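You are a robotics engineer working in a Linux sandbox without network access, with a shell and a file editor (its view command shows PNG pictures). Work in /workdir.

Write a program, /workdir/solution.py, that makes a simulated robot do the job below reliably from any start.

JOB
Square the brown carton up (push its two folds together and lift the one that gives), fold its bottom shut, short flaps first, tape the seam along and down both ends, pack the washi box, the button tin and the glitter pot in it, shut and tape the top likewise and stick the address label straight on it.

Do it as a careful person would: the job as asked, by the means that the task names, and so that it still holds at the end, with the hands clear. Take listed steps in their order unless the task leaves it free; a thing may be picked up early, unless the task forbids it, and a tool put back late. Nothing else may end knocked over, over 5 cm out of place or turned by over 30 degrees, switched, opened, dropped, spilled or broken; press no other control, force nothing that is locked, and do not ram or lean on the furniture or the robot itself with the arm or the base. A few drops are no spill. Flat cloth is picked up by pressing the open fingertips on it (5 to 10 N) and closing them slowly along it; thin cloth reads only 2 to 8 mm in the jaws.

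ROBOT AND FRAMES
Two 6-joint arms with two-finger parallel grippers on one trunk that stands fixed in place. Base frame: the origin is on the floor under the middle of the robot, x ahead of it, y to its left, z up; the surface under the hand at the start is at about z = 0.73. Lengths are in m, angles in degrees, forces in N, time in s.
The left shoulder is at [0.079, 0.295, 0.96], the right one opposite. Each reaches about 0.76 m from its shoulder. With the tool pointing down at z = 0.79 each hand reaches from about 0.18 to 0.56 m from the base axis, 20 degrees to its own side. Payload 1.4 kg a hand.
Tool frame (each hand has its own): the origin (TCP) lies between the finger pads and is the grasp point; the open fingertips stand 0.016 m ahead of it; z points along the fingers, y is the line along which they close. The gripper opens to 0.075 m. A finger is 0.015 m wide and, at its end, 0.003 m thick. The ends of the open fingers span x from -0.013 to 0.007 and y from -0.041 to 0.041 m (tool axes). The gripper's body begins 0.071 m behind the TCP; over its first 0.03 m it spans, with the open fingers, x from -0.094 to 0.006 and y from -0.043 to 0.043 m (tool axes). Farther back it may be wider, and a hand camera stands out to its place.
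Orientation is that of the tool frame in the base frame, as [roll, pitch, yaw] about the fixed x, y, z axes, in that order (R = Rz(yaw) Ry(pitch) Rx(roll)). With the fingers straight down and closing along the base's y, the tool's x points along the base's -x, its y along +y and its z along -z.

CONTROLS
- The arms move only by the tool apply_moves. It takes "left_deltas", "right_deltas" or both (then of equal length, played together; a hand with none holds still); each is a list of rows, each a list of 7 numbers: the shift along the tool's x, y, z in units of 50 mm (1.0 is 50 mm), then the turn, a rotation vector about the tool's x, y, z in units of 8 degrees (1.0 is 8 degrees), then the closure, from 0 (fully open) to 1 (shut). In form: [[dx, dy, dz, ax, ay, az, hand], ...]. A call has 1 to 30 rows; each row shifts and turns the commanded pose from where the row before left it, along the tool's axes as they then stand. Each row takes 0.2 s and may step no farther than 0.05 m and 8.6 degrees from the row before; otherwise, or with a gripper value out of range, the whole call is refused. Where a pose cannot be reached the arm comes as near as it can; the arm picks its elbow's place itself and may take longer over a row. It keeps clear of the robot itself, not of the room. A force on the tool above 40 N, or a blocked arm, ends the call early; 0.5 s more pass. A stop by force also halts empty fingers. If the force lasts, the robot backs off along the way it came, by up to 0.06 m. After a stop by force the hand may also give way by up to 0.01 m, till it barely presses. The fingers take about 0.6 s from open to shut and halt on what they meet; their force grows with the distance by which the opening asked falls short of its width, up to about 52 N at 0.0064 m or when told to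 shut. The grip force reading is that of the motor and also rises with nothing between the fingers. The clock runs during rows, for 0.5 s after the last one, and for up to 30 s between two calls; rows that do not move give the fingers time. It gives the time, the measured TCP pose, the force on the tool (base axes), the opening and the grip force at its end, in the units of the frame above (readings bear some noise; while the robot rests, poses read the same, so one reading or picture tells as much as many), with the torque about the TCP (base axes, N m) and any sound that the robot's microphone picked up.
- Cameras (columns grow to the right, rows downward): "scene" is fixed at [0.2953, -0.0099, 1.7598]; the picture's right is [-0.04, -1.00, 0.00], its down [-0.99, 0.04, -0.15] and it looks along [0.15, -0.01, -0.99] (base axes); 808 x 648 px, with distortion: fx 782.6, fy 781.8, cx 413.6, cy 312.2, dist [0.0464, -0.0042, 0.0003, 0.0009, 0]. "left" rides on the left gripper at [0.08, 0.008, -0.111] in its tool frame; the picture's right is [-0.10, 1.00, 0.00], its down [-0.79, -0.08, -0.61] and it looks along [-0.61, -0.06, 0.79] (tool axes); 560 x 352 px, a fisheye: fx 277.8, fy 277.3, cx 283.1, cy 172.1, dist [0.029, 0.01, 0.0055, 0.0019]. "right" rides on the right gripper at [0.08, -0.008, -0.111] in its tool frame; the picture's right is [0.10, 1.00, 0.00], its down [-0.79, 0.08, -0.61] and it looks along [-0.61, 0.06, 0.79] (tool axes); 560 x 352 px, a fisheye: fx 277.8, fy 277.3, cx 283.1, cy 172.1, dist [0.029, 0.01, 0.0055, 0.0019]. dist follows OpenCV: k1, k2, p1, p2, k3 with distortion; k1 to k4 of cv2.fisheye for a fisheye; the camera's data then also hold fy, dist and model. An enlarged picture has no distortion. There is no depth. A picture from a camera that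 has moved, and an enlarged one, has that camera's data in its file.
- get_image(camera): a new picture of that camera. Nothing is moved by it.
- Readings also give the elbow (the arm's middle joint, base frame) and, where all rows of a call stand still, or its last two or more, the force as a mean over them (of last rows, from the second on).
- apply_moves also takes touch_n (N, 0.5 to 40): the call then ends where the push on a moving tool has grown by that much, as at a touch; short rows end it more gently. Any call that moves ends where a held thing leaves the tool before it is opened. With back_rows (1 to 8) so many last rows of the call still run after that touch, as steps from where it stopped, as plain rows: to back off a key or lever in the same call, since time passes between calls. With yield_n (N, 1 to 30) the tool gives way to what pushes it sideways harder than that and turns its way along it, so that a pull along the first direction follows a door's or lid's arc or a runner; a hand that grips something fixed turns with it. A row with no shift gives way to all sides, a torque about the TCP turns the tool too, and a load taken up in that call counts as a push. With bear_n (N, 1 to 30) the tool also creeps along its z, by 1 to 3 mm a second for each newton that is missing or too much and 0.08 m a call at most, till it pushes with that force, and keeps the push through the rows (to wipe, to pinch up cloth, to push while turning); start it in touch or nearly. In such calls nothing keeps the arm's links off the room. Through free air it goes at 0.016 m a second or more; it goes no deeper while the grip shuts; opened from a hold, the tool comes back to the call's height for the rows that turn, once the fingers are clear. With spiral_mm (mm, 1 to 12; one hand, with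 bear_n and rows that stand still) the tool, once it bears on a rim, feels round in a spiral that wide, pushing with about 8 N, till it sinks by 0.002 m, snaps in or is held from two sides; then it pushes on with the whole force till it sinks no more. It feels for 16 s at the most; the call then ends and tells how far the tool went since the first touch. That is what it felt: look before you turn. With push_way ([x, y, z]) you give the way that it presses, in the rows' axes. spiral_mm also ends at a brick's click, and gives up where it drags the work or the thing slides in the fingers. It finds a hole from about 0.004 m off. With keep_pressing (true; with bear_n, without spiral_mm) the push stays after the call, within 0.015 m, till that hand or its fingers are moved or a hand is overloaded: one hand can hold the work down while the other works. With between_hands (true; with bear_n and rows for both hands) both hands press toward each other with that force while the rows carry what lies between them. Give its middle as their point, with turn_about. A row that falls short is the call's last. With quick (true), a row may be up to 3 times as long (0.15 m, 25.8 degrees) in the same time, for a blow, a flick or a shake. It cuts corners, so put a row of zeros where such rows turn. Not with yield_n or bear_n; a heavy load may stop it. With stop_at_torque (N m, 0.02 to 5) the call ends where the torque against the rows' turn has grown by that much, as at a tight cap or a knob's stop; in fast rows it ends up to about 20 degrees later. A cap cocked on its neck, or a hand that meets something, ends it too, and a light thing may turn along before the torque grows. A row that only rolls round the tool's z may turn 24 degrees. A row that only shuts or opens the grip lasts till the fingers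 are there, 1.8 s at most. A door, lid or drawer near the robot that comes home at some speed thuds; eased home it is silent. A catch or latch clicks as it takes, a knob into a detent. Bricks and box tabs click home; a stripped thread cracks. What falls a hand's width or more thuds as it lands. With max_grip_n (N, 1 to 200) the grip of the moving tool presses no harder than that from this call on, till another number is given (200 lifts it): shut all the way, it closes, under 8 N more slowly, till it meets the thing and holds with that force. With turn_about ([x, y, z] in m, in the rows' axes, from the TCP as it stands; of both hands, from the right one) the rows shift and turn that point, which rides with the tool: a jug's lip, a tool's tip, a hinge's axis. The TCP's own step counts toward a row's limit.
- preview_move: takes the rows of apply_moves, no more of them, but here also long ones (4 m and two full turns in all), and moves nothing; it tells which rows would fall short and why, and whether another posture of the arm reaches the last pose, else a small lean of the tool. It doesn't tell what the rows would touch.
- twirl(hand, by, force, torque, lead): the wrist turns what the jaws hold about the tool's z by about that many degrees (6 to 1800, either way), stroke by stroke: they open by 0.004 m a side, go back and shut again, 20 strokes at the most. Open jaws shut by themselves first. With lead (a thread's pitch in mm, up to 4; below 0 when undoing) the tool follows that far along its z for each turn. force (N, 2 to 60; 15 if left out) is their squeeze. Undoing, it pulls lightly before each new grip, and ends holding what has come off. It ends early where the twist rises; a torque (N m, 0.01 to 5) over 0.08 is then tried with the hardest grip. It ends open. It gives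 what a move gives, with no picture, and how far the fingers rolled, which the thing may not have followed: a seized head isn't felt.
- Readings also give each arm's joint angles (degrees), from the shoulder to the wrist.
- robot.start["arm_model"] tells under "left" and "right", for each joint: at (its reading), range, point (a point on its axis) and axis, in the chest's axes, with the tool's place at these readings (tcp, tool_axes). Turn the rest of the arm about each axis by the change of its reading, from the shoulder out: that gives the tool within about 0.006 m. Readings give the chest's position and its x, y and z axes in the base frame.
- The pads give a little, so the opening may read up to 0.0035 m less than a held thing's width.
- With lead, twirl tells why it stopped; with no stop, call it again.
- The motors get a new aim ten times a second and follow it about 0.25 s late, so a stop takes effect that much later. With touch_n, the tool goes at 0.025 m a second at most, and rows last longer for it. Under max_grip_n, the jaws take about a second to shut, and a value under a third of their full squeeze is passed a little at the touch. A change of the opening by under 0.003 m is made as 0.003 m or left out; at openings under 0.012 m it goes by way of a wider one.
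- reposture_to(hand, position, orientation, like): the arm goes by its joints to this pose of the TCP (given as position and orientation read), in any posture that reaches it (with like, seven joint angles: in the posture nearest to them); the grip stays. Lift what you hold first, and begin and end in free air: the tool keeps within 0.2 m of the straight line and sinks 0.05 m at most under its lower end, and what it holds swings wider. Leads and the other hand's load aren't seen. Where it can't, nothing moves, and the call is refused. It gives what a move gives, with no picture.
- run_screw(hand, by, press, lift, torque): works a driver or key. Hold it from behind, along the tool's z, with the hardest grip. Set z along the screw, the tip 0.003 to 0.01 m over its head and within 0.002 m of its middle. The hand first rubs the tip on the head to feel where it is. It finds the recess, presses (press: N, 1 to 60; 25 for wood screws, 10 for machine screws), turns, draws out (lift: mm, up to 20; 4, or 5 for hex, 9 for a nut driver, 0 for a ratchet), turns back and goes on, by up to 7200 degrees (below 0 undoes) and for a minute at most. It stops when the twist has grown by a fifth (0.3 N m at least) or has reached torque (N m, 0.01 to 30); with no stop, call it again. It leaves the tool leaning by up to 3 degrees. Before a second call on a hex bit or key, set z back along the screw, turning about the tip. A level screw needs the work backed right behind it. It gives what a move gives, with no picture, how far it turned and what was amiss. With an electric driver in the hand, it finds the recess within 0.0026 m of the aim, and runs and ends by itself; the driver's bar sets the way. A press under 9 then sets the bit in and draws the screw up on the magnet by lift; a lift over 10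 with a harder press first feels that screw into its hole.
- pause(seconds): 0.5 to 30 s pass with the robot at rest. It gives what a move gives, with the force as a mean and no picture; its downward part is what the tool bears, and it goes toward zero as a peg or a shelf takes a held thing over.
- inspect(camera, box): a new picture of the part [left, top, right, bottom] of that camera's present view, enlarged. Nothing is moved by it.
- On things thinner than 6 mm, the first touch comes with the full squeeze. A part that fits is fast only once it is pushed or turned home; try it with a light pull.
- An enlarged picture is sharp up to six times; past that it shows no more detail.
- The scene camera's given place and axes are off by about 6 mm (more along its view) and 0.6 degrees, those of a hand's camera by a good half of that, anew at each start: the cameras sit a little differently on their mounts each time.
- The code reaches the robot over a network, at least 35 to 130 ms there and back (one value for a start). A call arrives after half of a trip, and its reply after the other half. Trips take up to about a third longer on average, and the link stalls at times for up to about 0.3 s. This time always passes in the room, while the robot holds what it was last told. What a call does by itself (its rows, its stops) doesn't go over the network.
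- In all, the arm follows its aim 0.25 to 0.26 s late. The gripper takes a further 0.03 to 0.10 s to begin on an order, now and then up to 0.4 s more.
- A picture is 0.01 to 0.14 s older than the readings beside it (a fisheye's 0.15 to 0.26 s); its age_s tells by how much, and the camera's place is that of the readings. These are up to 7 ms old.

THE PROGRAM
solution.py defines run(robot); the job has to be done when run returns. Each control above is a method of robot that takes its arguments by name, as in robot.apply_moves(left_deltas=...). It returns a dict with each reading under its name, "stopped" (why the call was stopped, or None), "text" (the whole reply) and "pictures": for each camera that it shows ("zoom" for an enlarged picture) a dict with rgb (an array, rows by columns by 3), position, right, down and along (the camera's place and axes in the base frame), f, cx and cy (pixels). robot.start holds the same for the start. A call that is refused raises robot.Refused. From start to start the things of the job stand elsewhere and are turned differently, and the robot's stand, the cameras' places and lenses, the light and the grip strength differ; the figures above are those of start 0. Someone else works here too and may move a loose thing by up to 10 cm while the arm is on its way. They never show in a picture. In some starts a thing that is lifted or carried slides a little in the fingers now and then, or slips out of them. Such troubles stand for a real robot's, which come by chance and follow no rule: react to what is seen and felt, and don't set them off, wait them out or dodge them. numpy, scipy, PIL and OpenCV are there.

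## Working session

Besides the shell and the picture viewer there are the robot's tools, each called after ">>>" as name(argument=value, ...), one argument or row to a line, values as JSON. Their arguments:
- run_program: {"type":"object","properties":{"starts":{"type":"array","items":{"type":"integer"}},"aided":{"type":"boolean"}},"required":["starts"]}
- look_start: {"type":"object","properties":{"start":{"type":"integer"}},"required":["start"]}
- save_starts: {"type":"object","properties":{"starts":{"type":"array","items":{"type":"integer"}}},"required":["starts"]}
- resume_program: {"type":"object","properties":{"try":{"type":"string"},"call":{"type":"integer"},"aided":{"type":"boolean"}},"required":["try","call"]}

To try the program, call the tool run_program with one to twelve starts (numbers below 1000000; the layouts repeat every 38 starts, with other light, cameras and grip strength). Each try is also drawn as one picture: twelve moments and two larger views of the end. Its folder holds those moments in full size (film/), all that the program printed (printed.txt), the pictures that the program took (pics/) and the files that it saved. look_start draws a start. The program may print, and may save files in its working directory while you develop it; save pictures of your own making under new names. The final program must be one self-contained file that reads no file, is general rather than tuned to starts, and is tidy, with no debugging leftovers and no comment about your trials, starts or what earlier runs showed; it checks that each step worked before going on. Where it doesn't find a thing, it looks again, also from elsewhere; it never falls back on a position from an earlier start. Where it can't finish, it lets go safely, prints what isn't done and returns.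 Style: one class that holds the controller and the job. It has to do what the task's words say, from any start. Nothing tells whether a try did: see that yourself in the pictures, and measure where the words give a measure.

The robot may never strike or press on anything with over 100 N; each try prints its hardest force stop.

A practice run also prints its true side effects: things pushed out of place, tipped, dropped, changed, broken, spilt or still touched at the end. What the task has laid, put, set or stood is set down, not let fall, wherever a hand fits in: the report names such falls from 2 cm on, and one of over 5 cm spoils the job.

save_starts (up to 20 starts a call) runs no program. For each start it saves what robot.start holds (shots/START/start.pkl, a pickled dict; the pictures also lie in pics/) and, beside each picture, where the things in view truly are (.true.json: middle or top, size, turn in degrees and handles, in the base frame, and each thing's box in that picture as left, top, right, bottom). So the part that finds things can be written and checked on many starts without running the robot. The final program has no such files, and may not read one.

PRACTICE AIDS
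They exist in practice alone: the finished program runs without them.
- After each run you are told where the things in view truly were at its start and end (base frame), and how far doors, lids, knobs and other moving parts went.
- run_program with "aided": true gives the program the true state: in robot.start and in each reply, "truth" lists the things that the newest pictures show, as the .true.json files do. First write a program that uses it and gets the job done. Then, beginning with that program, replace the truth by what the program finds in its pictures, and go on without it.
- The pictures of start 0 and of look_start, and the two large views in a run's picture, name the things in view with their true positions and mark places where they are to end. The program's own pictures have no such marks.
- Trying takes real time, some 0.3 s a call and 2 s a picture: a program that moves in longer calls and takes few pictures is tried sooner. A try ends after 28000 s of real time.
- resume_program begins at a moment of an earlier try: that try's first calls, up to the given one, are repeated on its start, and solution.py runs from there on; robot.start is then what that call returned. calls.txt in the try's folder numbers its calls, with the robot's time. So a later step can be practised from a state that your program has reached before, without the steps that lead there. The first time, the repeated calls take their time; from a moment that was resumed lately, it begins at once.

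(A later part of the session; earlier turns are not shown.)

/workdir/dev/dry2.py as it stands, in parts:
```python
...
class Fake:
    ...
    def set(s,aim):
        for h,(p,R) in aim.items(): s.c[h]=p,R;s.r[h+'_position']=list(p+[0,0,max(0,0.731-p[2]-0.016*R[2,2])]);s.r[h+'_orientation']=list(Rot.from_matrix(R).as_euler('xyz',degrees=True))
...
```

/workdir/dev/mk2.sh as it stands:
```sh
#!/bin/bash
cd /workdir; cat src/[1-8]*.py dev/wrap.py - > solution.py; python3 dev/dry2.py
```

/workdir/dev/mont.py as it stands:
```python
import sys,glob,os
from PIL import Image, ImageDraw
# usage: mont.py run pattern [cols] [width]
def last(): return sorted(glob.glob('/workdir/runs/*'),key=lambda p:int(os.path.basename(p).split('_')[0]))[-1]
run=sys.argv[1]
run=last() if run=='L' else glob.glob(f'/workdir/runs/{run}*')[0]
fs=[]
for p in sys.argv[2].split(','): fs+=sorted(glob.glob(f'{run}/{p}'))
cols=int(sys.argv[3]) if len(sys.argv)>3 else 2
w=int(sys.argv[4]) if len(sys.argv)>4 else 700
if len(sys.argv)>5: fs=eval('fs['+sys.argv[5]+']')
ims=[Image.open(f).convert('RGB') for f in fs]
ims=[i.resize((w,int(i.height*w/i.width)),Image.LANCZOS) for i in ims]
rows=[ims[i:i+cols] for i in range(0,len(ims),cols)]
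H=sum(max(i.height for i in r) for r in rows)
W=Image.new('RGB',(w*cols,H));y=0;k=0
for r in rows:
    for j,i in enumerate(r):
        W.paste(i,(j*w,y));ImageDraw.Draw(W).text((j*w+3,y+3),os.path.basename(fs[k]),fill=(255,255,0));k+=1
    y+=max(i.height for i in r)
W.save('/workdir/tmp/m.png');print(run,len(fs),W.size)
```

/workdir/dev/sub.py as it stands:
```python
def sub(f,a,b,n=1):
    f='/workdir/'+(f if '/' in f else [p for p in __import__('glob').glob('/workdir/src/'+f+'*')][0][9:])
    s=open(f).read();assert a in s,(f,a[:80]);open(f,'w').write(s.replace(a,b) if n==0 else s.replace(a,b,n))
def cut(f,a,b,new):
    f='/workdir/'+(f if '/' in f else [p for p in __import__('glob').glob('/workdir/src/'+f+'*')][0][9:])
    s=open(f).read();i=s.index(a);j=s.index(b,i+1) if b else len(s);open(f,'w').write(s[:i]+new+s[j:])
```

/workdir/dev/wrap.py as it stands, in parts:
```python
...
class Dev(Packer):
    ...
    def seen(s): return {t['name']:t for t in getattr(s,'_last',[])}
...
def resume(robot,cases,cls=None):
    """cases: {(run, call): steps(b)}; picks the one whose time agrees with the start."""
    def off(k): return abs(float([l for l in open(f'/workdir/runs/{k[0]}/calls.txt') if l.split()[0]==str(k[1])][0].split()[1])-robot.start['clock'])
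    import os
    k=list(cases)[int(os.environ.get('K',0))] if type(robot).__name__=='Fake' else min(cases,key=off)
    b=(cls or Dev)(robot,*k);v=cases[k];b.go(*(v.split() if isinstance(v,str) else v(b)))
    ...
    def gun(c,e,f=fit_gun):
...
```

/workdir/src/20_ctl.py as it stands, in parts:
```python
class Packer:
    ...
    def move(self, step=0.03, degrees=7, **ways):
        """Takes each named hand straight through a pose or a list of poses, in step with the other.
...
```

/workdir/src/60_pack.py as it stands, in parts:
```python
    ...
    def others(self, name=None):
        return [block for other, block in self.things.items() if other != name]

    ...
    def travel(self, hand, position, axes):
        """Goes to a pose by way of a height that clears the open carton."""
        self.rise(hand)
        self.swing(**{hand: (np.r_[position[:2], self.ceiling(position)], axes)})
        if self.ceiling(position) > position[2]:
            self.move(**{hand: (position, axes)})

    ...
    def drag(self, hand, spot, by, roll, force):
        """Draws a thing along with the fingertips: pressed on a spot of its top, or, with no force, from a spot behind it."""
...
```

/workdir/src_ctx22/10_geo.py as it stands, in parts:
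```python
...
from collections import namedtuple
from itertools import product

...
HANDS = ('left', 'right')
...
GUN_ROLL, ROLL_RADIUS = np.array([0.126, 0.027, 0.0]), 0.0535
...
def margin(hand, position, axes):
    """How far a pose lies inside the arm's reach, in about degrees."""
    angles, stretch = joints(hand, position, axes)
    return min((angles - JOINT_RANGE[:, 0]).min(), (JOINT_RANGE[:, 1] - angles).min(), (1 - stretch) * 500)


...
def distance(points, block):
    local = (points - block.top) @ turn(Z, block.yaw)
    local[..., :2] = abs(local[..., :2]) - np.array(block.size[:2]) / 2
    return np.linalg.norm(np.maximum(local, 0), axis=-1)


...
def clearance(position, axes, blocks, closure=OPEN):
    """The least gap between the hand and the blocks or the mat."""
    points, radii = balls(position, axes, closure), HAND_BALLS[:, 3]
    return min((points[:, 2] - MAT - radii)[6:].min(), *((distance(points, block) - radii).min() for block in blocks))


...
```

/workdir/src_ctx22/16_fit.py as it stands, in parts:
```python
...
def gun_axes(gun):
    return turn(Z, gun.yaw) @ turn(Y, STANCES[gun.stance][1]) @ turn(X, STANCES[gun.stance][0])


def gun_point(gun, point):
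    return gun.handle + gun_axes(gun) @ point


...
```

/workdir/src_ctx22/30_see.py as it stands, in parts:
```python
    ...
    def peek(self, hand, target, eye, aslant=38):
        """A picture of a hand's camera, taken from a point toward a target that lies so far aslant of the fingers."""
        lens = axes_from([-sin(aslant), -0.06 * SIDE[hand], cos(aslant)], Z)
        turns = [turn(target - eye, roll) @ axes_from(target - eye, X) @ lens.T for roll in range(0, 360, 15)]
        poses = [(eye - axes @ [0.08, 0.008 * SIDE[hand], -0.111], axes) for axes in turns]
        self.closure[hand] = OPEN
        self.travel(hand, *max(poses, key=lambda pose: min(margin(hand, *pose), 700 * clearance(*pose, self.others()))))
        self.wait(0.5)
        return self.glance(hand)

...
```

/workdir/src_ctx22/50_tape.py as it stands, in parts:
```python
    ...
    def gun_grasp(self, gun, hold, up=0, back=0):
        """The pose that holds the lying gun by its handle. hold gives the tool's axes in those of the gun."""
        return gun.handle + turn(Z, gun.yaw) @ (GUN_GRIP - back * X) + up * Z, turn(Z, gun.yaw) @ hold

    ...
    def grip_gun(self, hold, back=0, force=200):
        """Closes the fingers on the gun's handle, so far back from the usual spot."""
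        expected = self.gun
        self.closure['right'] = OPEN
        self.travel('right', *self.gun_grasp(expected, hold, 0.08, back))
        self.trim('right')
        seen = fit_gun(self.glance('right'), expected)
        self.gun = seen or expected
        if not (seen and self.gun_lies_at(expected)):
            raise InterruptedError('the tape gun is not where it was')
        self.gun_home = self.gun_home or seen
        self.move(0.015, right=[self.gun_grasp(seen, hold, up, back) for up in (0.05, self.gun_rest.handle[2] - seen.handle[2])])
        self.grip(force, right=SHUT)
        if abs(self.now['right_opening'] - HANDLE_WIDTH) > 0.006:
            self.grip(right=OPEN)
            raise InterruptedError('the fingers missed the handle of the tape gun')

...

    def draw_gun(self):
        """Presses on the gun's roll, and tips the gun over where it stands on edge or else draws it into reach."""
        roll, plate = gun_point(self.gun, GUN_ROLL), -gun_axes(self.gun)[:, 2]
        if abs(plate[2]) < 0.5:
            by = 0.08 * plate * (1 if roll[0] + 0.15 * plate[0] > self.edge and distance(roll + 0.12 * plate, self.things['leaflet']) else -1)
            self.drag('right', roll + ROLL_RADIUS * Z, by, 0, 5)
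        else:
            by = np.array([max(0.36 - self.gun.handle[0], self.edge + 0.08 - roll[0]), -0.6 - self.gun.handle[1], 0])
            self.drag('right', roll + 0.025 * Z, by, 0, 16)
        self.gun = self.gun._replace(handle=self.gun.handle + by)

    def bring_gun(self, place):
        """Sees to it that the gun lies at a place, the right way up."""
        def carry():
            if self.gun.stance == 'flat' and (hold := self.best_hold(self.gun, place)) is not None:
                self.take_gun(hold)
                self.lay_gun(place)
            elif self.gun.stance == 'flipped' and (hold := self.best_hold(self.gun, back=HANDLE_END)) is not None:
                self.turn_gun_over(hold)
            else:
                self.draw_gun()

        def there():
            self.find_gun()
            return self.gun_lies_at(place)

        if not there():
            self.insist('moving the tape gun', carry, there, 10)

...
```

```bash
cd /workdir && grep -n "gun \|drag\|trouble" runs/146_start237/log.txt | grep -v "_gun\|drag:" | cut -c1-120 | tail -50; python3 dev/mont.py 146_start237 "film/11*" 1 900
```

```text
105:      gun flat [ 622 -531] -28 err [ 30 -15   0] 0 0
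106:      drag right [ 746 -566  784] [-262  -69    0] 0 16
123:      gun flat [ 445 -520] -56 err [  7 -24   0] 5 0
129:      gun flat [ 451 -530] -58 err [ 13 -34   0] 3 0
135:      gun flat [ 458 -543] -59 err [ 20 -47   0] 2 0
137:      trouble moving the tape gun stopped in row 7 (right hand): the force on the tool passed its limit 
148:      gun flat [ 505 -552] -67 err [ 12 -40   0] 3 0
154:      gun flat [ 505 -556] -69 err [ 12 -44   0] 1 0
169:      gun flat [ 425 -654] 26 err [20 -9  0] 1 0
426:      gun flat [ 425 -654] 27 err [20 -9  0] 2 0
452:      gun flat [ 406 -652] 25 err [ 1 -7  0] 0 0
556:      gun flat [ 418 -652] 24 err [ 18 -10   0] 1 0
583:      gun flat [ 404 -652] 22 err [  4 -10   0] -1 0
615:      trouble taping stopped in row 13 (right hand): the held thing left the tool; the comm
638:      gun on its roll [ 780 -558] 141 err [41 14  0] 3 90
643:      gun on its roll [ 764 -579] 138 err [25 -7  0] 0 90
644:      drag right [ 669 -495  833] [53 60  0] 0 5
658:      gun None true [ 748 -553  762] 146.0 90
662:      gun None true [ 748 -553  762] 146.0 90
666:      gun on its roll [ 782 -553] 146 err [34  0  0] 0 90
670:      gun on its roll [ 771 -560] 147 err [23 -7  0] 1 90
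671:      drag right [ 664 -491  833] [44 67  0] 0 5
686:      gun on its roll [ 771 -526] 158 err [23 -4  0] 0 90
690:      gun on its roll [ 770 -526] 158 err [22 -4  0] 0 90
691:      drag right [ 651 -478  833] [30 74  0] 0 5
706:      gun on its roll [ 770 -523] 159 err [21 -2  0] 1 90
710:      gun on its roll [ 772 -526] 158 err [23 -5  0] 0 90
711:      drag right [ 654 -479  833] [29 74  0] 0 5
726:      gun on its roll [ 761 -509] 164 err [20 -2  0] 1 90
730:      gun on its roll [ 763 -511] 163 err [22 -4  0] 0 90
731:      drag right [ 641 -473  833] [24 76  0] 0 5
746:      gun on its roll [ 762 -509] 164 err [21 -2  0] 1 90
750:      gun on its roll [ 763 -511] 163 err [22 -4  0] 0 90
751:      drag right [ 641 -474  833] [23 77  0] 0 5
767:      gun on its roll [ 761 -508] 164 err [20 -1  0] 1 90
771:      gun on its roll [ 764 -510] 163 err [23 -3  0] 0 90
772:      drag right [ 641 -473  833] [23 77  0] 0 5
788:      gun on its roll [ 761 -508] 164 err [20 -2  0] 1 90
792:      gun on its roll [ 765 -509] 163 err [24 -3  0] 0 90
793:      drag right [ 643 -473  833] [23 77  0] 0 5
809:      gun on its roll [ 753 -498] 167 err [19 -2  0] 1 90
813:      gun on its roll [ 755 -499] 166 err [21 -3  0] 0 90
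814:      drag right [ 631 -468  833] [19 78  0] 0 5
829:      gun None true [ 733 -496  762] 166.0 90
833:      gun None true [ 733 -496  762] 166.0 90
837:      gun on its roll [ 790 -503] 167 err [57 -7  0] 1 90
841:      gun on its roll [ 752 -502] 166 err [19 -6  0] 0 90
842:      drag right [ 628 -471  833] [19 78  0] 0 5
857:      gun on its roll [ 753 -497] 168 err [20 -1  0] 2 90
861:      gun on its roll [ 754 -499] 166 err [21 -3  0] 0 90
/workdir/runs/146_start237 1 (900, 562)
```

View /workdir/tmp/m.png

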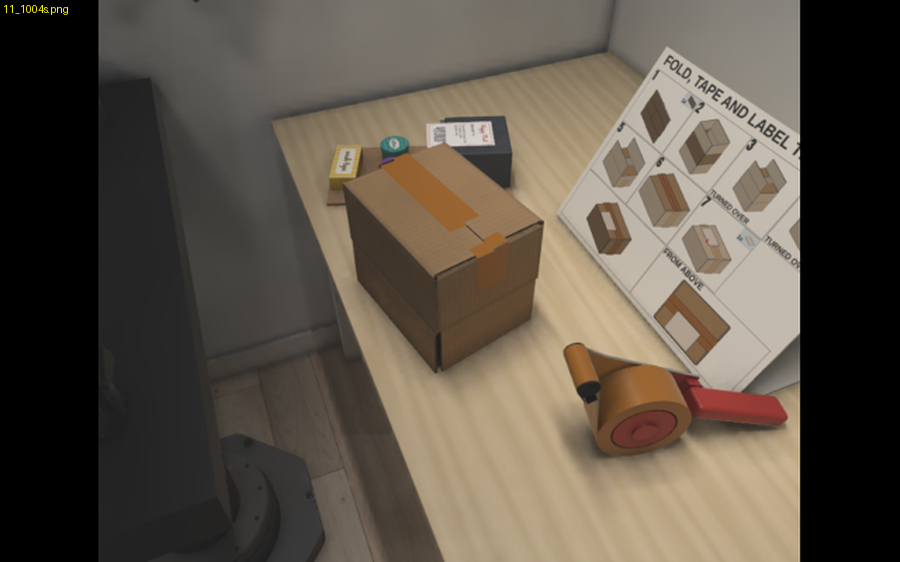

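```bash
cd /workdir && sed -n '608,660p;691,705p' runs/146_start237/log.txt | cut -c1-170
```

```text
393 695 roll:mo r [ 494 -209  916] e [-14  21   3] [4 2 2] F [ 2 -2  8] o 22 m 56 
394 696 roll:mo r [ 487 -180  917] e [-11  20   4] [4 2 2] F [ 3 -2  7] o 22 m 60  heard:snap
395 698 roll:mo r [ 480 -152  918] e [-8 18  5] [3 1 1] F [ 2 -2  7] o 22 m 64 
396 700 roll:mo r [ 475 -124  919] e [-3 16  6] [2 0 1] F [ 3 -2  7] o 22 m 61 
397 702 tape_half:mo r [ 490 -183 1014] e [2 2 3] [ 1  0 -2] F [-5  1 -8] o 22 m 62 
398 706 tape_half:mo r [ 530 -337  816] e [ 7 -1 32] [ 0 -1  0] F [-1  0  1] o 0 m 42 stopped in row 13 (right hand): the held thing left the tool; the commanded pose is 
      wall 92 B [95,93,90,90] T [0,0,5,-3] [0.487,-0.161,0.901] 102.0 90
      trouble taping stopped in row 13 (right hand): the held thing left the tool; the comm
      recover
399 707 recover:li l [ 470 -109 1008] e [ 10 -13  37] [-8 -6 -2] F [ 0  0 -2] o 75 m 27 
399 707 recover:li r [ 542 -341  883] e [12 -5  7] [-1 -3  1] F [ 0  0 -4] o 0 m 42 
      wall 92 B [95,93,90,90] T [0,0,1,-1] [0.485,-0.161,0.901] 102.0 90
400 708 rise:li l [ 469 -107 1021] e [  9 -12  40] [-8 -6 -2] F [-2  2 -2] o 75 m 22 
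401 712 park:sw l [ 297  286 1011] e [ 17  -3 -29] [-8 -5 -3] F [1 0 2] o 75 m 25 
401 712 park:sw r [  11 -602 1042] e [ 3 -6  2] [-1  0  1] F [ 0 -2  2] o 0 m 32 
402 reposture_to clock: 713.2 left_position: [0.2774, 0.2843, 1.0554] left_orientation: [-178.9, 36.9, 176.1] left_contact_force: [-1.0, 0.0, -2.5] left_moment: [0.02,
403 reposture_to clock: 714.0 left_position: [0.272, 0.288, 1.0535] left_orientation: [-179.9, 35.5, 176.6] left_contact_force: [-0.5, 0.3, -3.1] left_moment: [-0.04, 
404 inspect scene [143, 82, 640, 505]
      carton B [ 483 -165] 14 91 [90 90 90 90] err [-3 -4] 1.2
405 721 travel:sw r [ 520 -326  967] e [ 0 -2  1] [-1  0 -1] F [-6  1 -3] o 75 m 6 
      wall 92 B [95,93,90,90] T [1,0,1,-1] [0.485,-0.161,0.901] 102.0 90
406 722 travel:mo r [ 515 -326  923] e [-6 -2  3] [0 0 0] F [0 1 1] o 75 m 9 
407 pause 0.5
408 get_image right
      taped False [0.87] 0
409 724 rise:li r [ 522 -327  962] e [ 2 -3 -3] [0 0 0] F [ 1  1 -2] o 75 m 6 
410 727 travel:sw r [ 439 -637  883] e [-4  0 -2] [-1  1  1] F [-5  6  0] o 75 m 17 
411 728 travel:mo r [ 437 -635  865] e [-5  1 -3] [0 1 0] F [ 4 -4  1] o 75 m 21 
412 pause 0.5
413 get_image right
      gun on its roll [ 780 -558] 141 err [41 14  0] 3 90
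414 731 rise:li r [ 444 -641  886] e [ 1 -5  0] [-1 -1  0] F [-5  6 -1] o 75 m 17 
415 734 travel:sw r [ 536 -403 1035] e [-1  3 -6] [2 1 0] F [6 0 2] o 75 m 34 
416 pause 0.5
417 get_image right
      gun on its roll [ 764 -579] 138 err [25 -7  0] 0 90
      drag right [ 669 -495  833] [53 60  0] 0 5
418 739 travel:sw r [ 664 -496  888] e [-5 -1  0] [-1  1  1] F [-8  2 -1] o 0 m 5 
419 740 travel:mo r [ 662 -494  865] e [-7  1 -8] [0 2 0] F [10 -4  0] o 0 m 9 
420 741 drag:tr r [ 670 -496  876] e [ 1 -1  3] [0 0 0] F [-1  1 -1] o 0 m 8 
421 742 drag:sh r [ 669 -495  849] e [0 0 2] [0 0 0] F [ 9 -3  0] o 0 m 15 
422 742 plant:sh r [ 672 -496  848] e [ 3 -1  4] [ 0 -1  0] F [11 -3  1] o 0 m 15 
423 743 plant:sh r [ 672 -496  848] e [ 3 -2  6] [ 0 -1  0] F [ 2 -1  0] o 0 m 16 
424 744 plant:sh r [ 672 -497  846] e [ 3 -2  8] [ 0 -1  0] F [-7  3  1] o 0 m 16 
425 745 plant:sh r [ 675 -498  845] e [ 6 -3 10] [-1 -2  0] F [1 1 2] o 0 m 17 
426 748 drag:mo r [ 719 -436  841] e [-3 -1 -5] [0 1 0] F [-8  2  0] o 0 m 21 
427 750 drag:mo r [ 723 -437  897] e [ 1 -2  2] [0 0 0] F [ 9 -2  1] o 0 m 29 
428 753 travel:sw r [ 548 -368 1040] e [ 3  3 -2] [ 2 -1  0] F [6 0 2] o 75 m 38 
429 pause 0.5
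430 get_image right
      gun None true [ 748 -553  762] 146.0 90
431 758 travel:sw r [ 415 -547  960] e [0 1 4] [-1 -1 -1] F [2 0 1] o 75 m 32 
432 pause 0.5
      drag right [ 651 -478  833] [30 74  0] 0 5
457 796 travel:sw r [ 653 -482  890] e [ 1 -3  3] [-2  0  1] F [-7  4 -1] o 0 m 3 
458 797 travel:mo r [ 646 -478  868] e [-5  1 -6] [0 2 0] F [ 9 -2  0] o 0 m 7 
459 798 drag:tr r [ 652 -478  872] e [ 1  0 -1] [0 0 0] F [ 9 -2  0] o 0 m 7 
460 799 drag:sh r [ 651 -477  848] e [0 1 1] [0 0 0] F [ 9 -2  0] o 0 m 14 
461 800 plant:sh r [ 654 -478  847] e [3 0 2] [ 0 -1  0] F [10 -3  1] o 0 m 15 
462 800 plant:sh r [ 655 -480  846] e [ 4 -2  4] [ 0 -1  0] F [ 7 -2  1] o 0 m 16 
463 801 plant:sh r [ 659 -481  844] e [ 8 -2  6] [-1 -2  0] F [ 9 -3  1] o 0 m 16 
464 802 plant:sh r [ 660 -481  843] e [ 9 -2  8] [-1 -3  0] F [ 6 -2  2] o 0 m 17 
465 806 drag:mo r [ 678 -404  838] e [-3  0 -5] [0 0 0] F [-10   1   0] o 0 m 26 
466 807 drag:mo r [ 680 -405  890] e [ 0 -1 -3] [0 0 0] F [ 9 -1  1] o 0 m 33 
467 808 rise:li r [ 685 -405  923] e [4 0 2] [ 0 -2  0] F [10 -1  0] o 75 m 24 
468 811 travel:sw r [ 543 -345 1034] e [ 3  4 -3] [ 2 -1 -1] F [ 5 -1  2] o 75 m 38 
469 pause 0.5
470 get_image right
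```

```bash
cd /workdir; grep -l "gun on its" runs/*/log.txt | while read f; do echo $f $(grep -n "gun on its\|drag right" $f | head -4 | cut -c1-70 | tr '\n' ';'); done | cut -c1-330; cat dev/sub.py
```

```text
runs/090_start15/log.txt 369: gun on its roll [ 520 -600] 77 err [14 17 -8] -17 90;375: gun on its roll [ 506 -626] 89 err [ 0 -9 -8] -5 90;385: gun on its roll [ 512 -629] 88 err [ 6 -10 -8] -7 90;389: gun on its roll [ 506 -625] 90 err [ 0 -6 -8] -5 90;
runs/097_start68/log.txt 34: gun on its nose [ 430 -507] 20 err [ 14 4 -11] 1 0;
runs/106_start143/log.txt 697: gun on its roll [ 547 -691] 101 err [ 8 -14 0] 3 90;702: gun on its roll [ 559 -694] 98 err [ 20 -17 0] 0 90;712: gun on its roll [ 556 -688] 101 err [ 17 -11 0] 1 90;716: gun on its roll [ 558 -692] 100 err [ 19 -15 0] 0 90;
runs/106_start144/log.txt 33: gun on its nose [ 429 -503] 19 err [ 13 8 -11] 0 0;
runs/133_start189/log.txt 34: gun on its nose [ 301 -453] -16 err [ 11 14 -11] -1 0;
runs/136_start189/log.txt 34: gun on its nose [ 302 -454] -17 err [ 12 13 -11] -2 0;
runs/146_start237/log.txt 106: drag right [ 746 -566 784] [-262 -69 0] 0 16;638: gun on its roll [ 780 -558] 141 err [41 14 0] 3 90;643: gun on its roll [ 764 -579] 138 err [25 -7 0] 0 90;644: drag right [ 669 -495 833] [53 60 0] 0 5;
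def sub(f,a,b,n=1):
    f='/workdir/'+(f if '/' in f else [p for p in __import__('glob').glob('/workdir/src/'+f+'*')][0][9:])
    s=open(f).read();assert a in s,(f,a[:80]);open(f,'w').write(s.replace(a,b) if n==0 else s.replace(a,b,n))
def cut(f,a,b,new):
    f='/workdir/'+(f if '/' in f else [p for p in __import__('glob').glob('/workdir/src/'+f+'*')][0][9:])
    s=open(f).read();i=s.index(a);j=s.index(b,i+1) if b else len(s);open(f,'w').write(s[:i]+new+s[j:])
```

```bash
cd /workdir && cat > tmp/e.py <<'E'
exec(open('dev/sub.py').read())
sub('50','''        """Closes the fingers on the gun's handle, so far back from the usual spot."""
''','''        """Closes the fingers on the gun's handle, so far back from the usual spot.

        Where the backs of the fingers face the roll, they come down well behind it and then slide forward."""
''')
sub('50','''        self.move(0.015, right=[self.gun_grasp(seen, hold, up, back) for up in (0.05, self.gun_rest.handle[2] - seen.handle[2])])
''','''        low, behind = self.gun_rest.handle[2] - seen.handle[2], max(back, 0.03 * (hold[0, 0] < 0))
        self.move(0.015, right=[self.gun_grasp(seen, hold, *stage) for stage in ((0.05, behind), (low + 0.008, behind), (low, back))])
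''')
cut('50','    def draw_gun(self):','    def bring_gun','''    def draw_gun(self):
        """Pushes the gun over where it stands on edge, or else presses on its roll and draws it into reach."""
        roll, plate = gun_point(self.gun, GUN_ROLL), -gun_axes(self.gun)[:, 2]
        if abs(plate[2]) < 0.5:
            by = 0.06 * plate * (1 if roll[0] + 0.15 * plate[0] > self.edge and distance(roll + 0.12 * plate, self.things['leaflet']) else -1)
            self.drag('right', roll + 0.03 * Z - by, 2 * by, 0, 0)
        else:
            by = np.array([max(0.36 - self.gun.handle[0], self.edge + 0.08 - roll[0]), -0.6 - self.gun.handle[1], 0])
            self.drag('right', roll + 0.025 * Z, by, 0, 16)
        self.gun = self.gun._replace(handle=self.gun.handle + by)

''')
sub('30','''        self.travel(hand, *max(poses, key=lambda pose: min(margin(hand, *pose), 700 * clearance(*pose, self.others()))))
''','''        with suppress(InterruptedError):
            self.travel(hand, *max(poses, key=lambda pose: min(margin(hand, *pose), 700 * clearance(*pose, self.others()))))
''')
sub('10','from itertools import product','from contextlib import suppress\nfrom itertools import product')
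E
python3 tmp/e.py; sed -n '690,703p' runs/106_start143/log.txt | cut -c1-100; sed -n '362,376p' runs/090_start15/log.txt | cut -c1-100; grep -n "gun flat" runs/146_start237/log.txt | head -3;  sed -n '28,34p' runs/146_start237/log.txt | cut -c1-100
dev/mk2.sh <<'E'
def run(robot):
    f=lambda b:[lambda:b.bring_gun(b.gun_rest)]
    resume(robot,{('146_start232',22):f,('146_start237',22):f,('146_start237',408):f})
E
```

```text
425 get_image right
      taped False [0.0] 0
426 865 rise:li r [ 487 -337  968] e [ 4 -2  2] [-1 -1  0] F [-6  1 -1] o 75 m 2 
427 868 travel:sw r [ 349 -639  888] e [-4 -2  2] [-1  1  1] F [-2  0  2] o 75 m 25 
428 869 travel:mo r [ 349 -637  870] e [-4  0  2] [0 1 0] F [-1  0  2] o 75 m 28 
429 pause 0.5
430 get_image right
      gun on its roll [ 547 -691] 101 err [  8 -14   0] 3 90
431 878 rise:li r [ 353 -641  881] e [-1 -5 -4] [-1  0  0] F [ 1  0 -3] o 75 m 25 
432 880 travel:sw r [ 462 -502 1014] e [ 0  5 -6] [2 0 0] F [4 0 0] o 75 m 27 
433 pause 0.5
434 get_image right
      gun on its roll [ 559 -694] 98 err [ 20 -17   0] 0 90
435 889 travel:sw r [ 536 -571  888] e [-4 -3  2] [-1  1  1] F [ 2 -1  2] o 0 m 22 
231 434 park:sw l [ 282  286 1043] e [ 3 -3  3] [ 0 -1 -1] F [ 1 -1  2] o 75 m 25 
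231 434 park:sw r [   9 -601 1038] e [ 1 -6 -2] [-1 -1  0] F [ 0 -3  1] o 29 m 32 
232 438 travel:sw r [ 360 -631  883] e [-1 -2 -3] [-1  0 -1] F [-3  6 -2] o 75 m 27 
      wall 90 B [87,87,53,52] T [1,1,0,4] [0.433,-0.152,0.901] -72.0 90
233 439 travel:mo r [ 358 -627  866] e [-3  2 -2] [0 1 0] F [0 0 2] o 75 m 30 
234 pause 0.5
235 get_image right
      gun on its roll [ 520 -600] 77 err [14 17 -8] -17 90
      gun CHEAT
236 443 rise:li r [ 361 -632  879] e [ 0 -3 -6] [-1  0  0] F [ 0 -1 -2] o 75 m 27 
237 446 travel:sw r [ 447 -445  992] e [-2  4 -8] [2 0 0] F [5 0 1] o 75 m 29 
238 pause 0.5
239 get_image right
      gun on its roll [ 506 -626] 89 err [ 0 -9 -8] -5 90
240 453 travel:sw r [ 509 -499  882] e [ 1 -2 -2] [-1 -1  1] F [-9  5 -2] o 0 m 12 
33:      gun flat [ 484 -619] 3 err [ 25 -12   0] 3 0
39:      gun flat [ 488 -625] 3 err [ 29 -18   0] 3 0
45:      gun flat [ 503 -620] 3 err [ 44 -13   0] 3 0
      thing button scene [531 206] 0.56 err [-5  8  0]  
 19 29 travel:sw r [ 438 -636  887] e [ 0 -3  1] [-1  0 -1] F [-5  5 -2] o 75 m 17 
 20 30 travel:mo r [ 433 -629  864] e [-5  4 -3] [1 2 0] F [ 5 -6  0] o 75 m 21 
 21 pause 0.5
 22 get_image right
      gun flat [ 484 -619] 3 err [ 25 -12   0] 3 0
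 23 33 rise:li r [ 440 -635  884] e [ 1 -2 -2] [-1  0  0] F [-1  2 -2] o 75 m 17 
dry ok 23 calls 28 s
```

>>> resume_program(
  try="146_start232",
  call=22,
  aided=true,
)

```text
start 232: the program ran to its end; ended at 66 s after 30 calls; force stops 0; side effects: none; picture: runs/147_start232/film.png
truly, at the start (base frame, m): brown carton middle [0.491, -0.227, 0.732], turned -67.0 degrees; washi box middle [0.673, 0.046, 0.75], turned 78.0 degrees; brown carton inside top [0.452, -0.243, 0.813], turned -67.0 degrees; button tin middle [0.582, 0.015, 0.752], turned 91.0 degrees; glitter pot middle [0.596, 0.104, 0.761], turned 81.0 degrees; address label middle [0.474, 0.078, 0.811], turned 81.0 degrees; brown carton left bottom flap middle [0.401, -0.232, 0.738], turned to 0.0 degrees (shut 90.0, open 0.0); brown carton front bottom flap middle [0.409, -0.262, 0.732], turned to 0.0 degrees (shut 90.0, open 0.0); brown carton left wall middle [0.479, -0.199, 0.738], turned to 2.0 degrees (shut 90.0, open 0.0); label feeder middle [0.448, 0.082, 0.773], turned 81.0 degrees; brown carton left top flap middle [0.557, -0.166, 0.738], turned to 0.0 degrees (shut 90.0, open 0.0); brown carton back bottom flap middle [0.471, -0.409, 0.741], turned to 0.0 degrees (shut 90.0, open 0.0); brown carton front top flap middle [0.573, -0.192, 0.732], turned to 0.0 degrees (shut 90.0, open 0.0); brown carton back wall middle [0.553, -0.374, 0.741], turned to 178.0 degrees (shut 90.0, open 0.0); card mat middle [0.545, 0.067, 0.733], turned 81.0 degrees; brown carton back top flap middle [0.635, -0.34, 0.741], turned to 0.0 degrees (shut 90.0, open 0.0)
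truly, at the end (base frame, m): brown carton middle [0.491, -0.227, 0.736], turned -67.0 degrees; washi box middle [0.673, 0.046, 0.75], turned 78.0 degrees; brown carton inside top [0.453, -0.246, 0.817], turned -67.0 degrees; button tin middle [0.582, 0.015, 0.752], turned 91.0 degrees; glitter pot middle [0.596, 0.104, 0.761], turned 81.0 degrees; address label middle [0.474, 0.078, 0.811], turned 81.0 degrees; label feeder middle [0.448, 0.082, 0.773], turned 81.0 degrees
truly, parts that move: brown carton left bottom flap turns from 90 (shut) to 0 (open) degrees: 0 at the start, 0 to 0 on the way, 0 at the end; brown carton front bottom flap turns from 90 (shut) to 0 (open) degrees: 0 at the start, 0 to 0 on the way, -0 at the end; brown carton left wall turns from 90 (shut) to 0 (open) degrees: 2 at the start, 2 to 2 on the way, 2 at the end; brown carton left top flap turns from 90 (shut) to 0 (open) degrees: 0 at the start, 0 to 0 on the way, 0 at the end; brown carton back bottom flap turns from 90 (shut) to 0 (open) degrees: 0 at the start, 0 to 0.4 on the way, 0.4 at the end; brown carton front top flap turns from 90 (shut) to 0 (open) degrees: 0 at the start, 0 to 0 on the way, 0 at the end; brown carton back wall turns from 90 (shut) to 0 (open) degrees: 178 at the start, 178 to 178 on the way, 178 at the end; brown carton back top flap turns from 90 (shut) to 0 (open) degrees: 0 at the start, 0 to 0 on the way, 0 at the end
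```

>>> resume_program(
  try="146_start237",
  call=22,
  aided=true,
)

```text
start 237: the program ran to its end; ended at 69 s after 30 calls; force stops 0; side effects: none; picture: runs/148_start237/film.png
truly, at the start (base frame, m): brown carton middle [0.483, -0.172, 0.732], turned -89.0 degrees; washi box middle [0.441, 0.184, 0.75], turned -113.0 degrees; brown carton inside top [0.441, -0.172, 0.813], turned -89.0 degrees; button tin middle [0.536, 0.198, 0.752], turned -100.0 degrees; glitter pot middle [0.505, 0.113, 0.761], turned -110.0 degrees; address label middle [0.631, 0.116, 0.811], turned -110.0 degrees; brown carton left bottom flap middle [0.398, -0.142, 0.738], turned to 0.0 degrees (shut 90.0, open 0.0); brown carton front bottom flap middle [0.395, -0.172, 0.732], turned to 0.0 degrees (shut 90.0, open 0.0); brown carton back bottom flap middle [0.396, -0.332, 0.741], turned to 0.0 degrees (shut 90.0, open 0.0); brown carton left wall middle [0.483, -0.142, 0.738], turned to 2.0 degrees (shut 90.0, open 0.0); card mat middle [0.563, 0.14, 0.733], turned -110.0 degrees; brown carton right bottom flap middle [0.4, -0.362, 0.735], turned to -0.0 degrees (shut 90.0, open 0.0); brown carton back wall middle [0.485, -0.332, 0.741], turned to 178.0 degrees (shut 90.0, open 0.0); brown carton right wall middle [0.485, -0.362, 0.735], turned to 2.0 degrees (shut 90.0, open 0.0); brown carton left top flap middle [0.568, -0.141, 0.738], turned to 0.0 degrees (shut 90.0, open 0.0); label feeder middle [0.655, 0.107, 0.773], turned -110.0 degrees
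truly, at the end (base frame, m): brown carton middle [0.483, -0.172, 0.732], turned -89.0 degrees; washi box middle [0.441, 0.184, 0.75], turned -113.0 degrees; brown carton inside top [0.441, -0.172, 0.813], turned -89.0 degrees; button tin middle [0.536, 0.198, 0.752], turned -100.0 degrees; glitter pot middle [0.505, 0.113, 0.761], turned -110.0 degrees; address label middle [0.631, 0.116, 0.811], turned -110.0 degrees
truly, parts that move: brown carton left bottom flap turns from 90 (shut) to 0 (open) degrees: 0 at the start, 0 to 0 on the way, 0 at the end; brown carton front bottom flap turns from 90 (shut) to 0 (open) degrees: 0 at the start, 0 to 0 on the way, 0 at the end; brown carton back bottom flap turns from 90 (shut) to 0 (open) degrees: 0 at the start, 0 to 0 on the way, 0 at the end; brown carton left wall turns from 90 (shut) to 0 (open) degrees: 2 at the start, 2 to 2 on the way, 2 at the end; brown carton right bottom flap turns from 90 (shut) to 0 (open) degrees: -0 at the start, -0 to -0 on the way, -0 at the end; brown carton back wall turns from 90 (shut) to 0 (open) degrees: 178 at the start, 178 to 178 on the way, 178 at the end; brown carton right wall turns from 90 (shut) to 0 (open) degrees: 2 at the start, 2 to 2 on the way, 2 at the end; brown carton left top flap turns from 90 (shut) to 0 (open) degrees: 0 at the start, 0 to 0 on the way, 0 at the end
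```

>>> resume_program(
  try="146_start237",
  call=408,
  aided=true,
)

```text
start 237: the program ran to its end; ended at 761 s after 27 calls; force stops 3, the hardest at 40 N; side effects: swap gun on the floor; picture: runs/149_start237/film.png
truly, at the start (base frame, m): brown carton middle [0.483, -0.172, 0.732], turned -89.0 degrees; washi box middle [0.441, 0.184, 0.75], turned -113.0 degrees; brown carton inside top [0.441, -0.172, 0.813], turned -89.0 degrees; button tin middle [0.536, 0.198, 0.752], turned -100.0 degrees; glitter pot middle [0.505, 0.113, 0.761], turned -110.0 degrees; address label middle [0.631, 0.116, 0.811], turned -110.0 degrees; brown carton left bottom flap middle [0.398, -0.142, 0.738], turned to 0.0 degrees (shut 90.0, open 0.0); brown carton front bottom flap middle [0.395, -0.172, 0.732], turned to 0.0 degrees (shut 90.0, open 0.0); brown carton back bottom flap middle [0.396, -0.332, 0.741], turned to 0.0 degrees (shut 90.0, open 0.0); brown carton left wall middle [0.483, -0.142, 0.738], turned to 2.0 degrees (shut 90.0, open 0.0); card mat middle [0.563, 0.14, 0.733], turned -110.0 degrees; brown carton right bottom flap middle [0.4, -0.362, 0.735], turned to -0.0 degrees (shut 90.0, open 0.0); brown carton back wall middle [0.485, -0.332, 0.741], turned to 178.0 degrees (shut 90.0, open 0.0); brown carton right wall middle [0.485, -0.362, 0.735], turned to 2.0 degrees (shut 90.0, open 0.0); brown carton left top flap middle [0.568, -0.141, 0.738], turned to 0.0 degrees (shut 90.0, open 0.0); label feeder middle [0.655, 0.107, 0.773], turned -110.0 degrees
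truly, at the end (base frame, m): brown carton middle [0.565, -0.136, 0.859], turned 105.0 degrees; washi box middle [0.441, 0.184, 0.75], turned -113.0 degrees; brown carton inside top [0.486, -0.157, 0.901], turned 105.0 degrees; button tin middle [0.536, 0.198, 0.752], turned -100.0 degrees; glitter pot middle [0.505, 0.113, 0.761], turned -110.0 degrees; address label middle [0.631, 0.116, 0.811], turned -110.0 degrees; brown carton right wall middle [0.458, -0.052, 0.859], turned to 91.9 degrees (shut 90.0, open 0.0)
truly, parts that move: brown carton left bottom flap turns from 90 (shut) to 0 (open) degrees: 0 at the start, 0 to 156.7 on the way, 94.5 at the end; brown carton front bottom flap turns from 90 (shut) to 0 (open) degrees: 0 at the start, -2.1 to 90.4 on the way, 90.4 at the end; brown carton back bottom flap turns from 90 (shut) to 0 (open) degrees: 0 at the start, -20.9 to 90.4 on the way, 90.4 at the end; brown carton left wall turns from 90 (shut) to 0 (open) degrees: 2 at the start, 2 to 135 on the way, 91.9 at the end; brown carton right bottom flap turns from 90 (shut) to 0 (open) degrees: -0 at the start, -0 to 154.5 on the way, 93.4 at the end; brown carton back wall turns from 90 (shut) to 0 (open) degrees: 178 at the start, 45 to 178 on the way, 88.1 at the end; brown carton right wall turns from 90 (shut) to 0 (open) degrees: 2 at the start, 2 to 135 on the way, 91.9 at the end; brown carton left top flap turns from 90 (shut) to 0 (open) degrees: 0 at the start, 0 to 1.3 on the way, 1.3 at the end
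STOP the tape gun was not found
```

```bash
cd /workdir && grep -A7 "grip_gun:tr" runs/147*/log.txt runs/148*/log.txt -h | cut -c1-110; grep "gun flat" runs/147*/log.txt | tail -1; grep "gun flat" runs/148*/log.txt | tail -1; cat runs/149*/log.txt | cut -c1-150 | head -60; python3 dev/mont.py 149_start237 "film/*" 4 450
```

```text
 36 43 grip_gun:tr r [ 515 -616  820] e [ 3 -1  3] [0 0 0] F [-2  1  1] o 75 m 36 
 37 get_image right
      gun flat [ 473 -604] -12 err [ 33 -33   0] 6 0
 38 47 grip_gun:mo r [ 516 -615  742] e [ 3 -2  5] [-1 -1  0] F [-8  4  5] o 75 m 46 
 39 48 grip_gun:gr r [ 517 -616  743] e [ 4 -3  5] [-1 -1  0] F [-2  0  3] o 22 m 46 
 40 49 take_gun:sh r [ 520 -618  787] e [ 7 -5 -1] [-1 -1  0] F [ 1 -1 -7] o 22 m 40 
 41 51 skim:mo r [ 437 -635  781] e [-1 -2 -2] [ 0  1 -2] F [ 7 -6 -5] o 22 m 38 
 42 52 lay_gun:tr r [ 439 -633  783] e [1 0 1] [0 0 1] F [ 6 -6 -6] o 22 m 38 
--
 36 44 grip_gun:tr r [ 533 -627  818] e [ 0 -1 -1] [0 0 0] F [-6  6  0] o 75 m 39 
 37 get_image right
      gun flat [ 502 -621] 2 err [ 43 -14   0] 2 0
 38 48 grip_gun:mo r [ 551 -620  743] e [ 4 -1  4] [ 0 -2  0] F [-6  4  5] o 75 m 42 
 39 49 grip_gun:gr r [ 554 -622  745] e [ 8 -3  6] [-1 -2  0] F [ 1 -2  7] o 22 m 42 
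 40 51 take_gun:sh r [ 551 -620  784] e [ 5 -2 -5] [ 0 -1  0] F [ 0  0 -8] o 22 m 37 
 41 53 skim:mo r [ 439 -633  782] e [-2 -1 -2] [ 0  1 -1] F [ 5 -6 -6] o 22 m 45 
 42 54 lay_gun:tr r [ 439 -631  783] e [-1  1 -1] [0 0 0] F [ 5 -6 -6] o 22 m 45 
      gun flat [ 416 -656] 26 err [ 28 -17   0] 4 1
      gun flat [ 406 -659] 25 err [18 -9  0] 1 0
409 723 rise:li r [ 523 -327  963] e [ 2 -3 -3] [0 0 0] F [ 0  0 -1] o 75 m 6 
      wall 92 B [94,93,90,90] T [1,0,1,0] [0.486,-0.157,0.901] 105.0 90
410 725 travel:sw r [ 438 -637  884] e [-4 -1 -2] [-1  1  1] F [0 0 0] o 75 m 17 
411 726 travel:mo r [ 438 -635  865] e [-5  1 -2] [0 1 0] F [ 3 -3  0] o 75 m 21 
412 pause 0.5
413 get_image right
      gun None
414 729 rise:li r [ 444 -641  886] e [ 1 -5  0] [-2 -1  0] F [-4  5 -2] o 75 m 17 
415 731 travel:sw r [ 412 -544  950] e [-2  4 -7] [ 2  0 -1] F [ 4 -2  1] o 75 m 32 
416 pause 0.5
417 get_image right
      gun None
418 735 travel:sw r [ 352 -388  956] e [2 3 0] [1 0 1] F [3 1 0] o 75 m 35 
419 pause 0.5
420 get_image right
      gun None
421 739 travel:sw r [ 509 -453  974] e [-6  2 -3] [1 1 1] F [-4 -1  0] o 75 m 44 
422 pause 0.5
423 get_image right
      gun None
424 743 travel:sw r [ 324 -674  968] e [ 0 -1  3] [-1  0 -1] F [-3  2 -2] o 75 m 41 
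425 pause 0.5
426 get_image right
      gun None
427 746 travel:sw r [ 461 -590  986] e [-3  2 -4] [1 1 1] F [-6  1 -1] o 75 m 50 
428 pause 0.5
429 get_image right
      gun None
430 754 travel:sw r [ 434 -251  967] e [ 0 -4  0] [-2 -1  1] F [ 0 -1  2] o 75 m 27 
431 754 travel:mo r [ 430 -249  955] e [-3 -2  0] [-1  0  0] F [0 0 2] o 75 m 27 
432 pause 0.5
433 get_image right
      gun None
      recover
434 758 recover:li r [ 439 -251 1012] e [ 6 -4 -3] [-1 -1  0] F [ 0  0 -2] o 75 m 20 
435 761 park:sw r [  12 -591 1038] e [ 4  4 -2] [ 1 -2 -1] F [ 0 -2  2] o 75 m 32 
/workdir/runs/149_start237 12 (1800, 843)
```

```bash
cd /workdir && dev/mk2.sh <<'E'
def run(robot):
    def f(b):
        b.misread={h:0*Z for h in HANDS};b.adrift=set()
        return [lambda:b.bring_gun(b.gun_rest)]
    resume(robot,{('106_start143',425):f,('090_start15',231):f})
E
K=1 python3 dev/dry2.py
```

```text
dry ok 4 calls 8 s
dry ok 3 calls 8 s
```

>>> resume_program(
  try="090_start15",
  call=231,
  aided=true,
)

```text
refused: try: one of 146_start230, 146_start236, 146_start234, 146_start231, 146_start241, 146_start238, 146_start235, 146_start240, 146_start239, 147_start232, 148_start237, 149_start237
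```

>>> resume_program(
  try="106_start143",
  call=425,
  aided=true,
)

```text
start 143: the program ran to its end; ended at 1121 s after 124 calls; force stops 6, the hardest at 44 N; side effects: none; picture: runs/150_start143/film.png
truly, at the start (base frame, m): brown carton middle [0.422, -0.149, 0.732], turned -57.0 degrees; washi box middle [0.42, 0.312, 0.75], turned -168.0 degrees; brown carton inside top [0.387, -0.172, 0.813], turned -57.0 degrees; button tin middle [0.485, 0.241, 0.752], turned -155.0 degrees; glitter pot middle [0.398, 0.219, 0.761], turned -165.0 degrees; address label middle [0.471, 0.117, 0.811], turned -165.0 degrees; brown carton left bottom flap middle [0.334, -0.171, 0.738], turned to 0.0 degrees (shut 90.0, open 0.0); brown carton left wall middle [0.405, -0.124, 0.738], turned to 2.0 degrees (shut 90.0, open 0.0); brown carton front bottom flap middle [0.348, -0.198, 0.732], turned to 0.0 degrees (shut 90.0, open 0.0); label feeder middle [0.477, 0.092, 0.773], turned -165.0 degrees; card mat middle [0.453, 0.187, 0.733], turned -165.0 degrees; brown carton left top flap middle [0.476, -0.077, 0.738], turned to 0.0 degrees (shut 90.0, open 0.0); brown carton front top flap middle [0.496, -0.1, 0.732], turned to 0.0 degrees (shut 90.0, open 0.0); brown carton back bottom flap middle [0.436, -0.332, 0.741], turned to 0.0 degrees (shut 90.0, open 0.0); brown carton back wall middle [0.51, -0.283, 0.741], turned to 178.0 degrees (shut 90.0, open 0.0); brown carton back top flap middle [0.584, -0.234, 0.741], turned to 0.0 degrees (shut 90.0, open 0.0)
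truly, at the end (base frame, m): brown carton middle [0.529, -0.155, 0.859], turned 105.0 degrees; washi box middle [0.42, 0.313, 0.75], turned -168.0 degrees; brown carton inside top [0.449, -0.175, 0.901], turned 105.0 degrees; button tin middle [0.485, 0.242, 0.752], turned -155.0 degrees; glitter pot middle [0.398, 0.219, 0.761], turned -165.0 degrees; address label middle [0.471, 0.118, 0.811], turned -166.0 degrees; card mat middle [0.453, 0.187, 0.733], turned -165.0 degrees; label feeder middle [0.478, 0.093, 0.773], turned -166.0 degrees; brown carton right wall middle [0.421, -0.069, 0.859], turned to 91.3 degrees (shut 90.0, open 0.0)
truly, parts that move: brown carton left bottom flap turns from 90 (shut) to 0 (open) degrees: 0 at the start, 0 to 134.1 on the way, 90 at the end; brown carton left wall turns from 90 (shut) to 0 (open) degrees: 2 at the start, 2 to 135 on the way, 91.3 at the end; brown carton front bottom flap turns from 90 (shut) to 0 (open) degrees: 0 at the start, -1.5 to 90.3 on the way, 90.3 at the end; brown carton left top flap turns from 90 (shut) to 0 (open) degrees: 0 at the start, -0.3 to 1.4 on the way, 1.4 at the end; brown carton front top flap turns from 90 (shut) to 0 (open) degrees: 0 at the start, -20.8 to 1.4 on the way, -5.1 at the end; brown carton back bottom flap turns from 90 (shut) to 0 (open) degrees: 0 at the start, -20.5 to 90.7 on the way, 90.3 at the end; brown carton back wall turns from 90 (shut) to 0 (open) degrees: 178 at the start, 45 to 178 on the way, 88.7 at the end; brown carton back top flap turns from 90 (shut) to 0 (open) degrees: 0 at the start, 0 to 19 on the way, 5.7 at the end
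STOP moving the tape gun did not work
```

```bash
cd /workdir && grep "  gun \|drag\|trouble" runs/150*/log.txt | cut -c1-110 | head -40;  python3 dev/mont.py 150_start143 "film/*" 4 450
```

```text
      gun on its roll [ 548 -690] 102 err [  9 -13   0] 4 90
      gun on its roll [ 558 -693] 98 err [ 19 -16   0] 0 90
      drag right [ 480 -576  810] [119  18   0] 0 0
437 882 drag:tr r [ 480 -577  849] e [ 0 -1  0] [0 0 0] F [-4  3  0] o 0 m 11 
438 887 drag:mo r [ 597 -560  808] e [-2 -1 -2] [0 0 0] F [1 0 2] o 0 m 19 
439 888 drag:mo r [ 596 -558  852] e [-3  0 -8] [0 1 0] F [ 7 -4  0] o 0 m 29 
      gun on its roll [ 618 -680] 85 err [ 26 -14   0] -1 90
      drag right [ 569 -547  810] [120 -10   0] 0 0
446 900 drag:tr r [ 571 -548  849] e [ 2 -1  0] [0 0 0] F [ 8 -4  0] o 0 m 19 
447 905 drag:mo r [ 688 -557  809] e [-1  0  0] [0 0 0] F [0 0 1] o 0 m 22 
448 906 drag:mo r [ 696 -560  862] e [ 7 -3  2] [-1 -2  0] F [ 2  0 -2] o 0 m 15 
      gun on its roll [ 677 -684] 49 err [ 39 -17   0] -1 90
      drag right [ 717 -548  810] [ 90 -79   0] 0 0
455 919 drag:tr r [ 720 -549  850] e [ 3 -1  0] [ 0 -1  0] F [ 7 -2  3] o 0 m 15 
456 923 drag:mo r [ 781 -598  830] e [ 27   6 102] [-4 -4  3] F [ 9 -3  1] o 0 m 2 stopped in row 17 (right ha
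      trouble moving the tape gun stopped in row 17 (right hand): the force on the tool passed its limit
      gun on its roll [ 689 -695] 18 err [ 46 -26   0] -4 90
      drag right [ 791 -597  810] [  38 -114    0] 0 0
467 946 drag:tr r [ 772 -567  756] e [ 1 23 -5] [-50   4  15] F [ 3 10 24] o 0 m 2 
468 948 drag:mo r [ 772 -563  778] e [41 95 41] [-52  -3  20] F [-1  2  3] o 0 m 2 stopped in row 6 (right han
      trouble moving the tape gun stopped in row 6 (right hand): the arm was blocked (hand on something 
      gun on its roll [ 689 -694] 19 err [ 46 -25   0] -3 90
      drag right [ 790 -595  810] [  39 -114    0] 0 0
479 970 drag:tr r [ 790 -595  849] e [ 0  1 -1] [0 0 0] F [ 5 -2 -1] o 0 m 1 
480 977 drag:mo r [ 767 -638  859] e [ 35  20 123] [  0 -24   2] F [ 6 -4  1] o 0 m 3 stopped in row 30 (right
      trouble moving the tape gun stopped in row 30 (right hand): the force on the tool passed its limit
      gun on its roll [ 669 -720] 15 err [ 44 -26   0] -2 90
      drag right [ 778 -630  810] [  30 -116    0] 0 0
490 1000 drag:tr r [ 760 -601  757] e [ 2 20 -4] [-47   5  13] F [ 3  9 24] o 0 m 2 
491 1003 drag:mo r [ 746 -622  822] e [33 68 85] [-58  -1  12] F [-1  2  6] o 0 m 2 stopped in row 10 (right h
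      trouble moving the tape gun stopped in row 10 (right hand): the arm was blocked (hand on something
      gun on its roll [ 651 -726] 16 err [ 26 -32   0] -1 90
      drag right [ 758 -633  810] [  33 -115    0] 0 0
502 1022 drag:tr r [ 758 -633  851] e [1 0 1] [ 0 -1  0] F [-9  4  3] o 0 m 5 
503 1026 drag:mo r [ 764 -634  824] e [56 64 90] [-13   2   8] F [7 0 5] o 0 m 2 stopped in row 12 (right hand
      trouble moving the tape gun stopped in row 12 (right hand): the force on the tool passed its limit
      gun on its roll [ 671 -722] 15 err [ 46 -28   0] -2 90
      drag right [ 778 -631  810] [  31 -116    0] 0 0
514 1049 drag:tr r [ 760 -600  754] e [ 3 21 -7] [-49   7  14] F [ 1 12 24] o 0 m 2 
515 1052 drag:mo r [ 755 -606  780] e [42 84 43] [-69  10  23] F [ 0 -1  4] o 0 m 2 stopped in row 8 (right ha
/workdir/runs/150_start143 12 (1800, 843)
```

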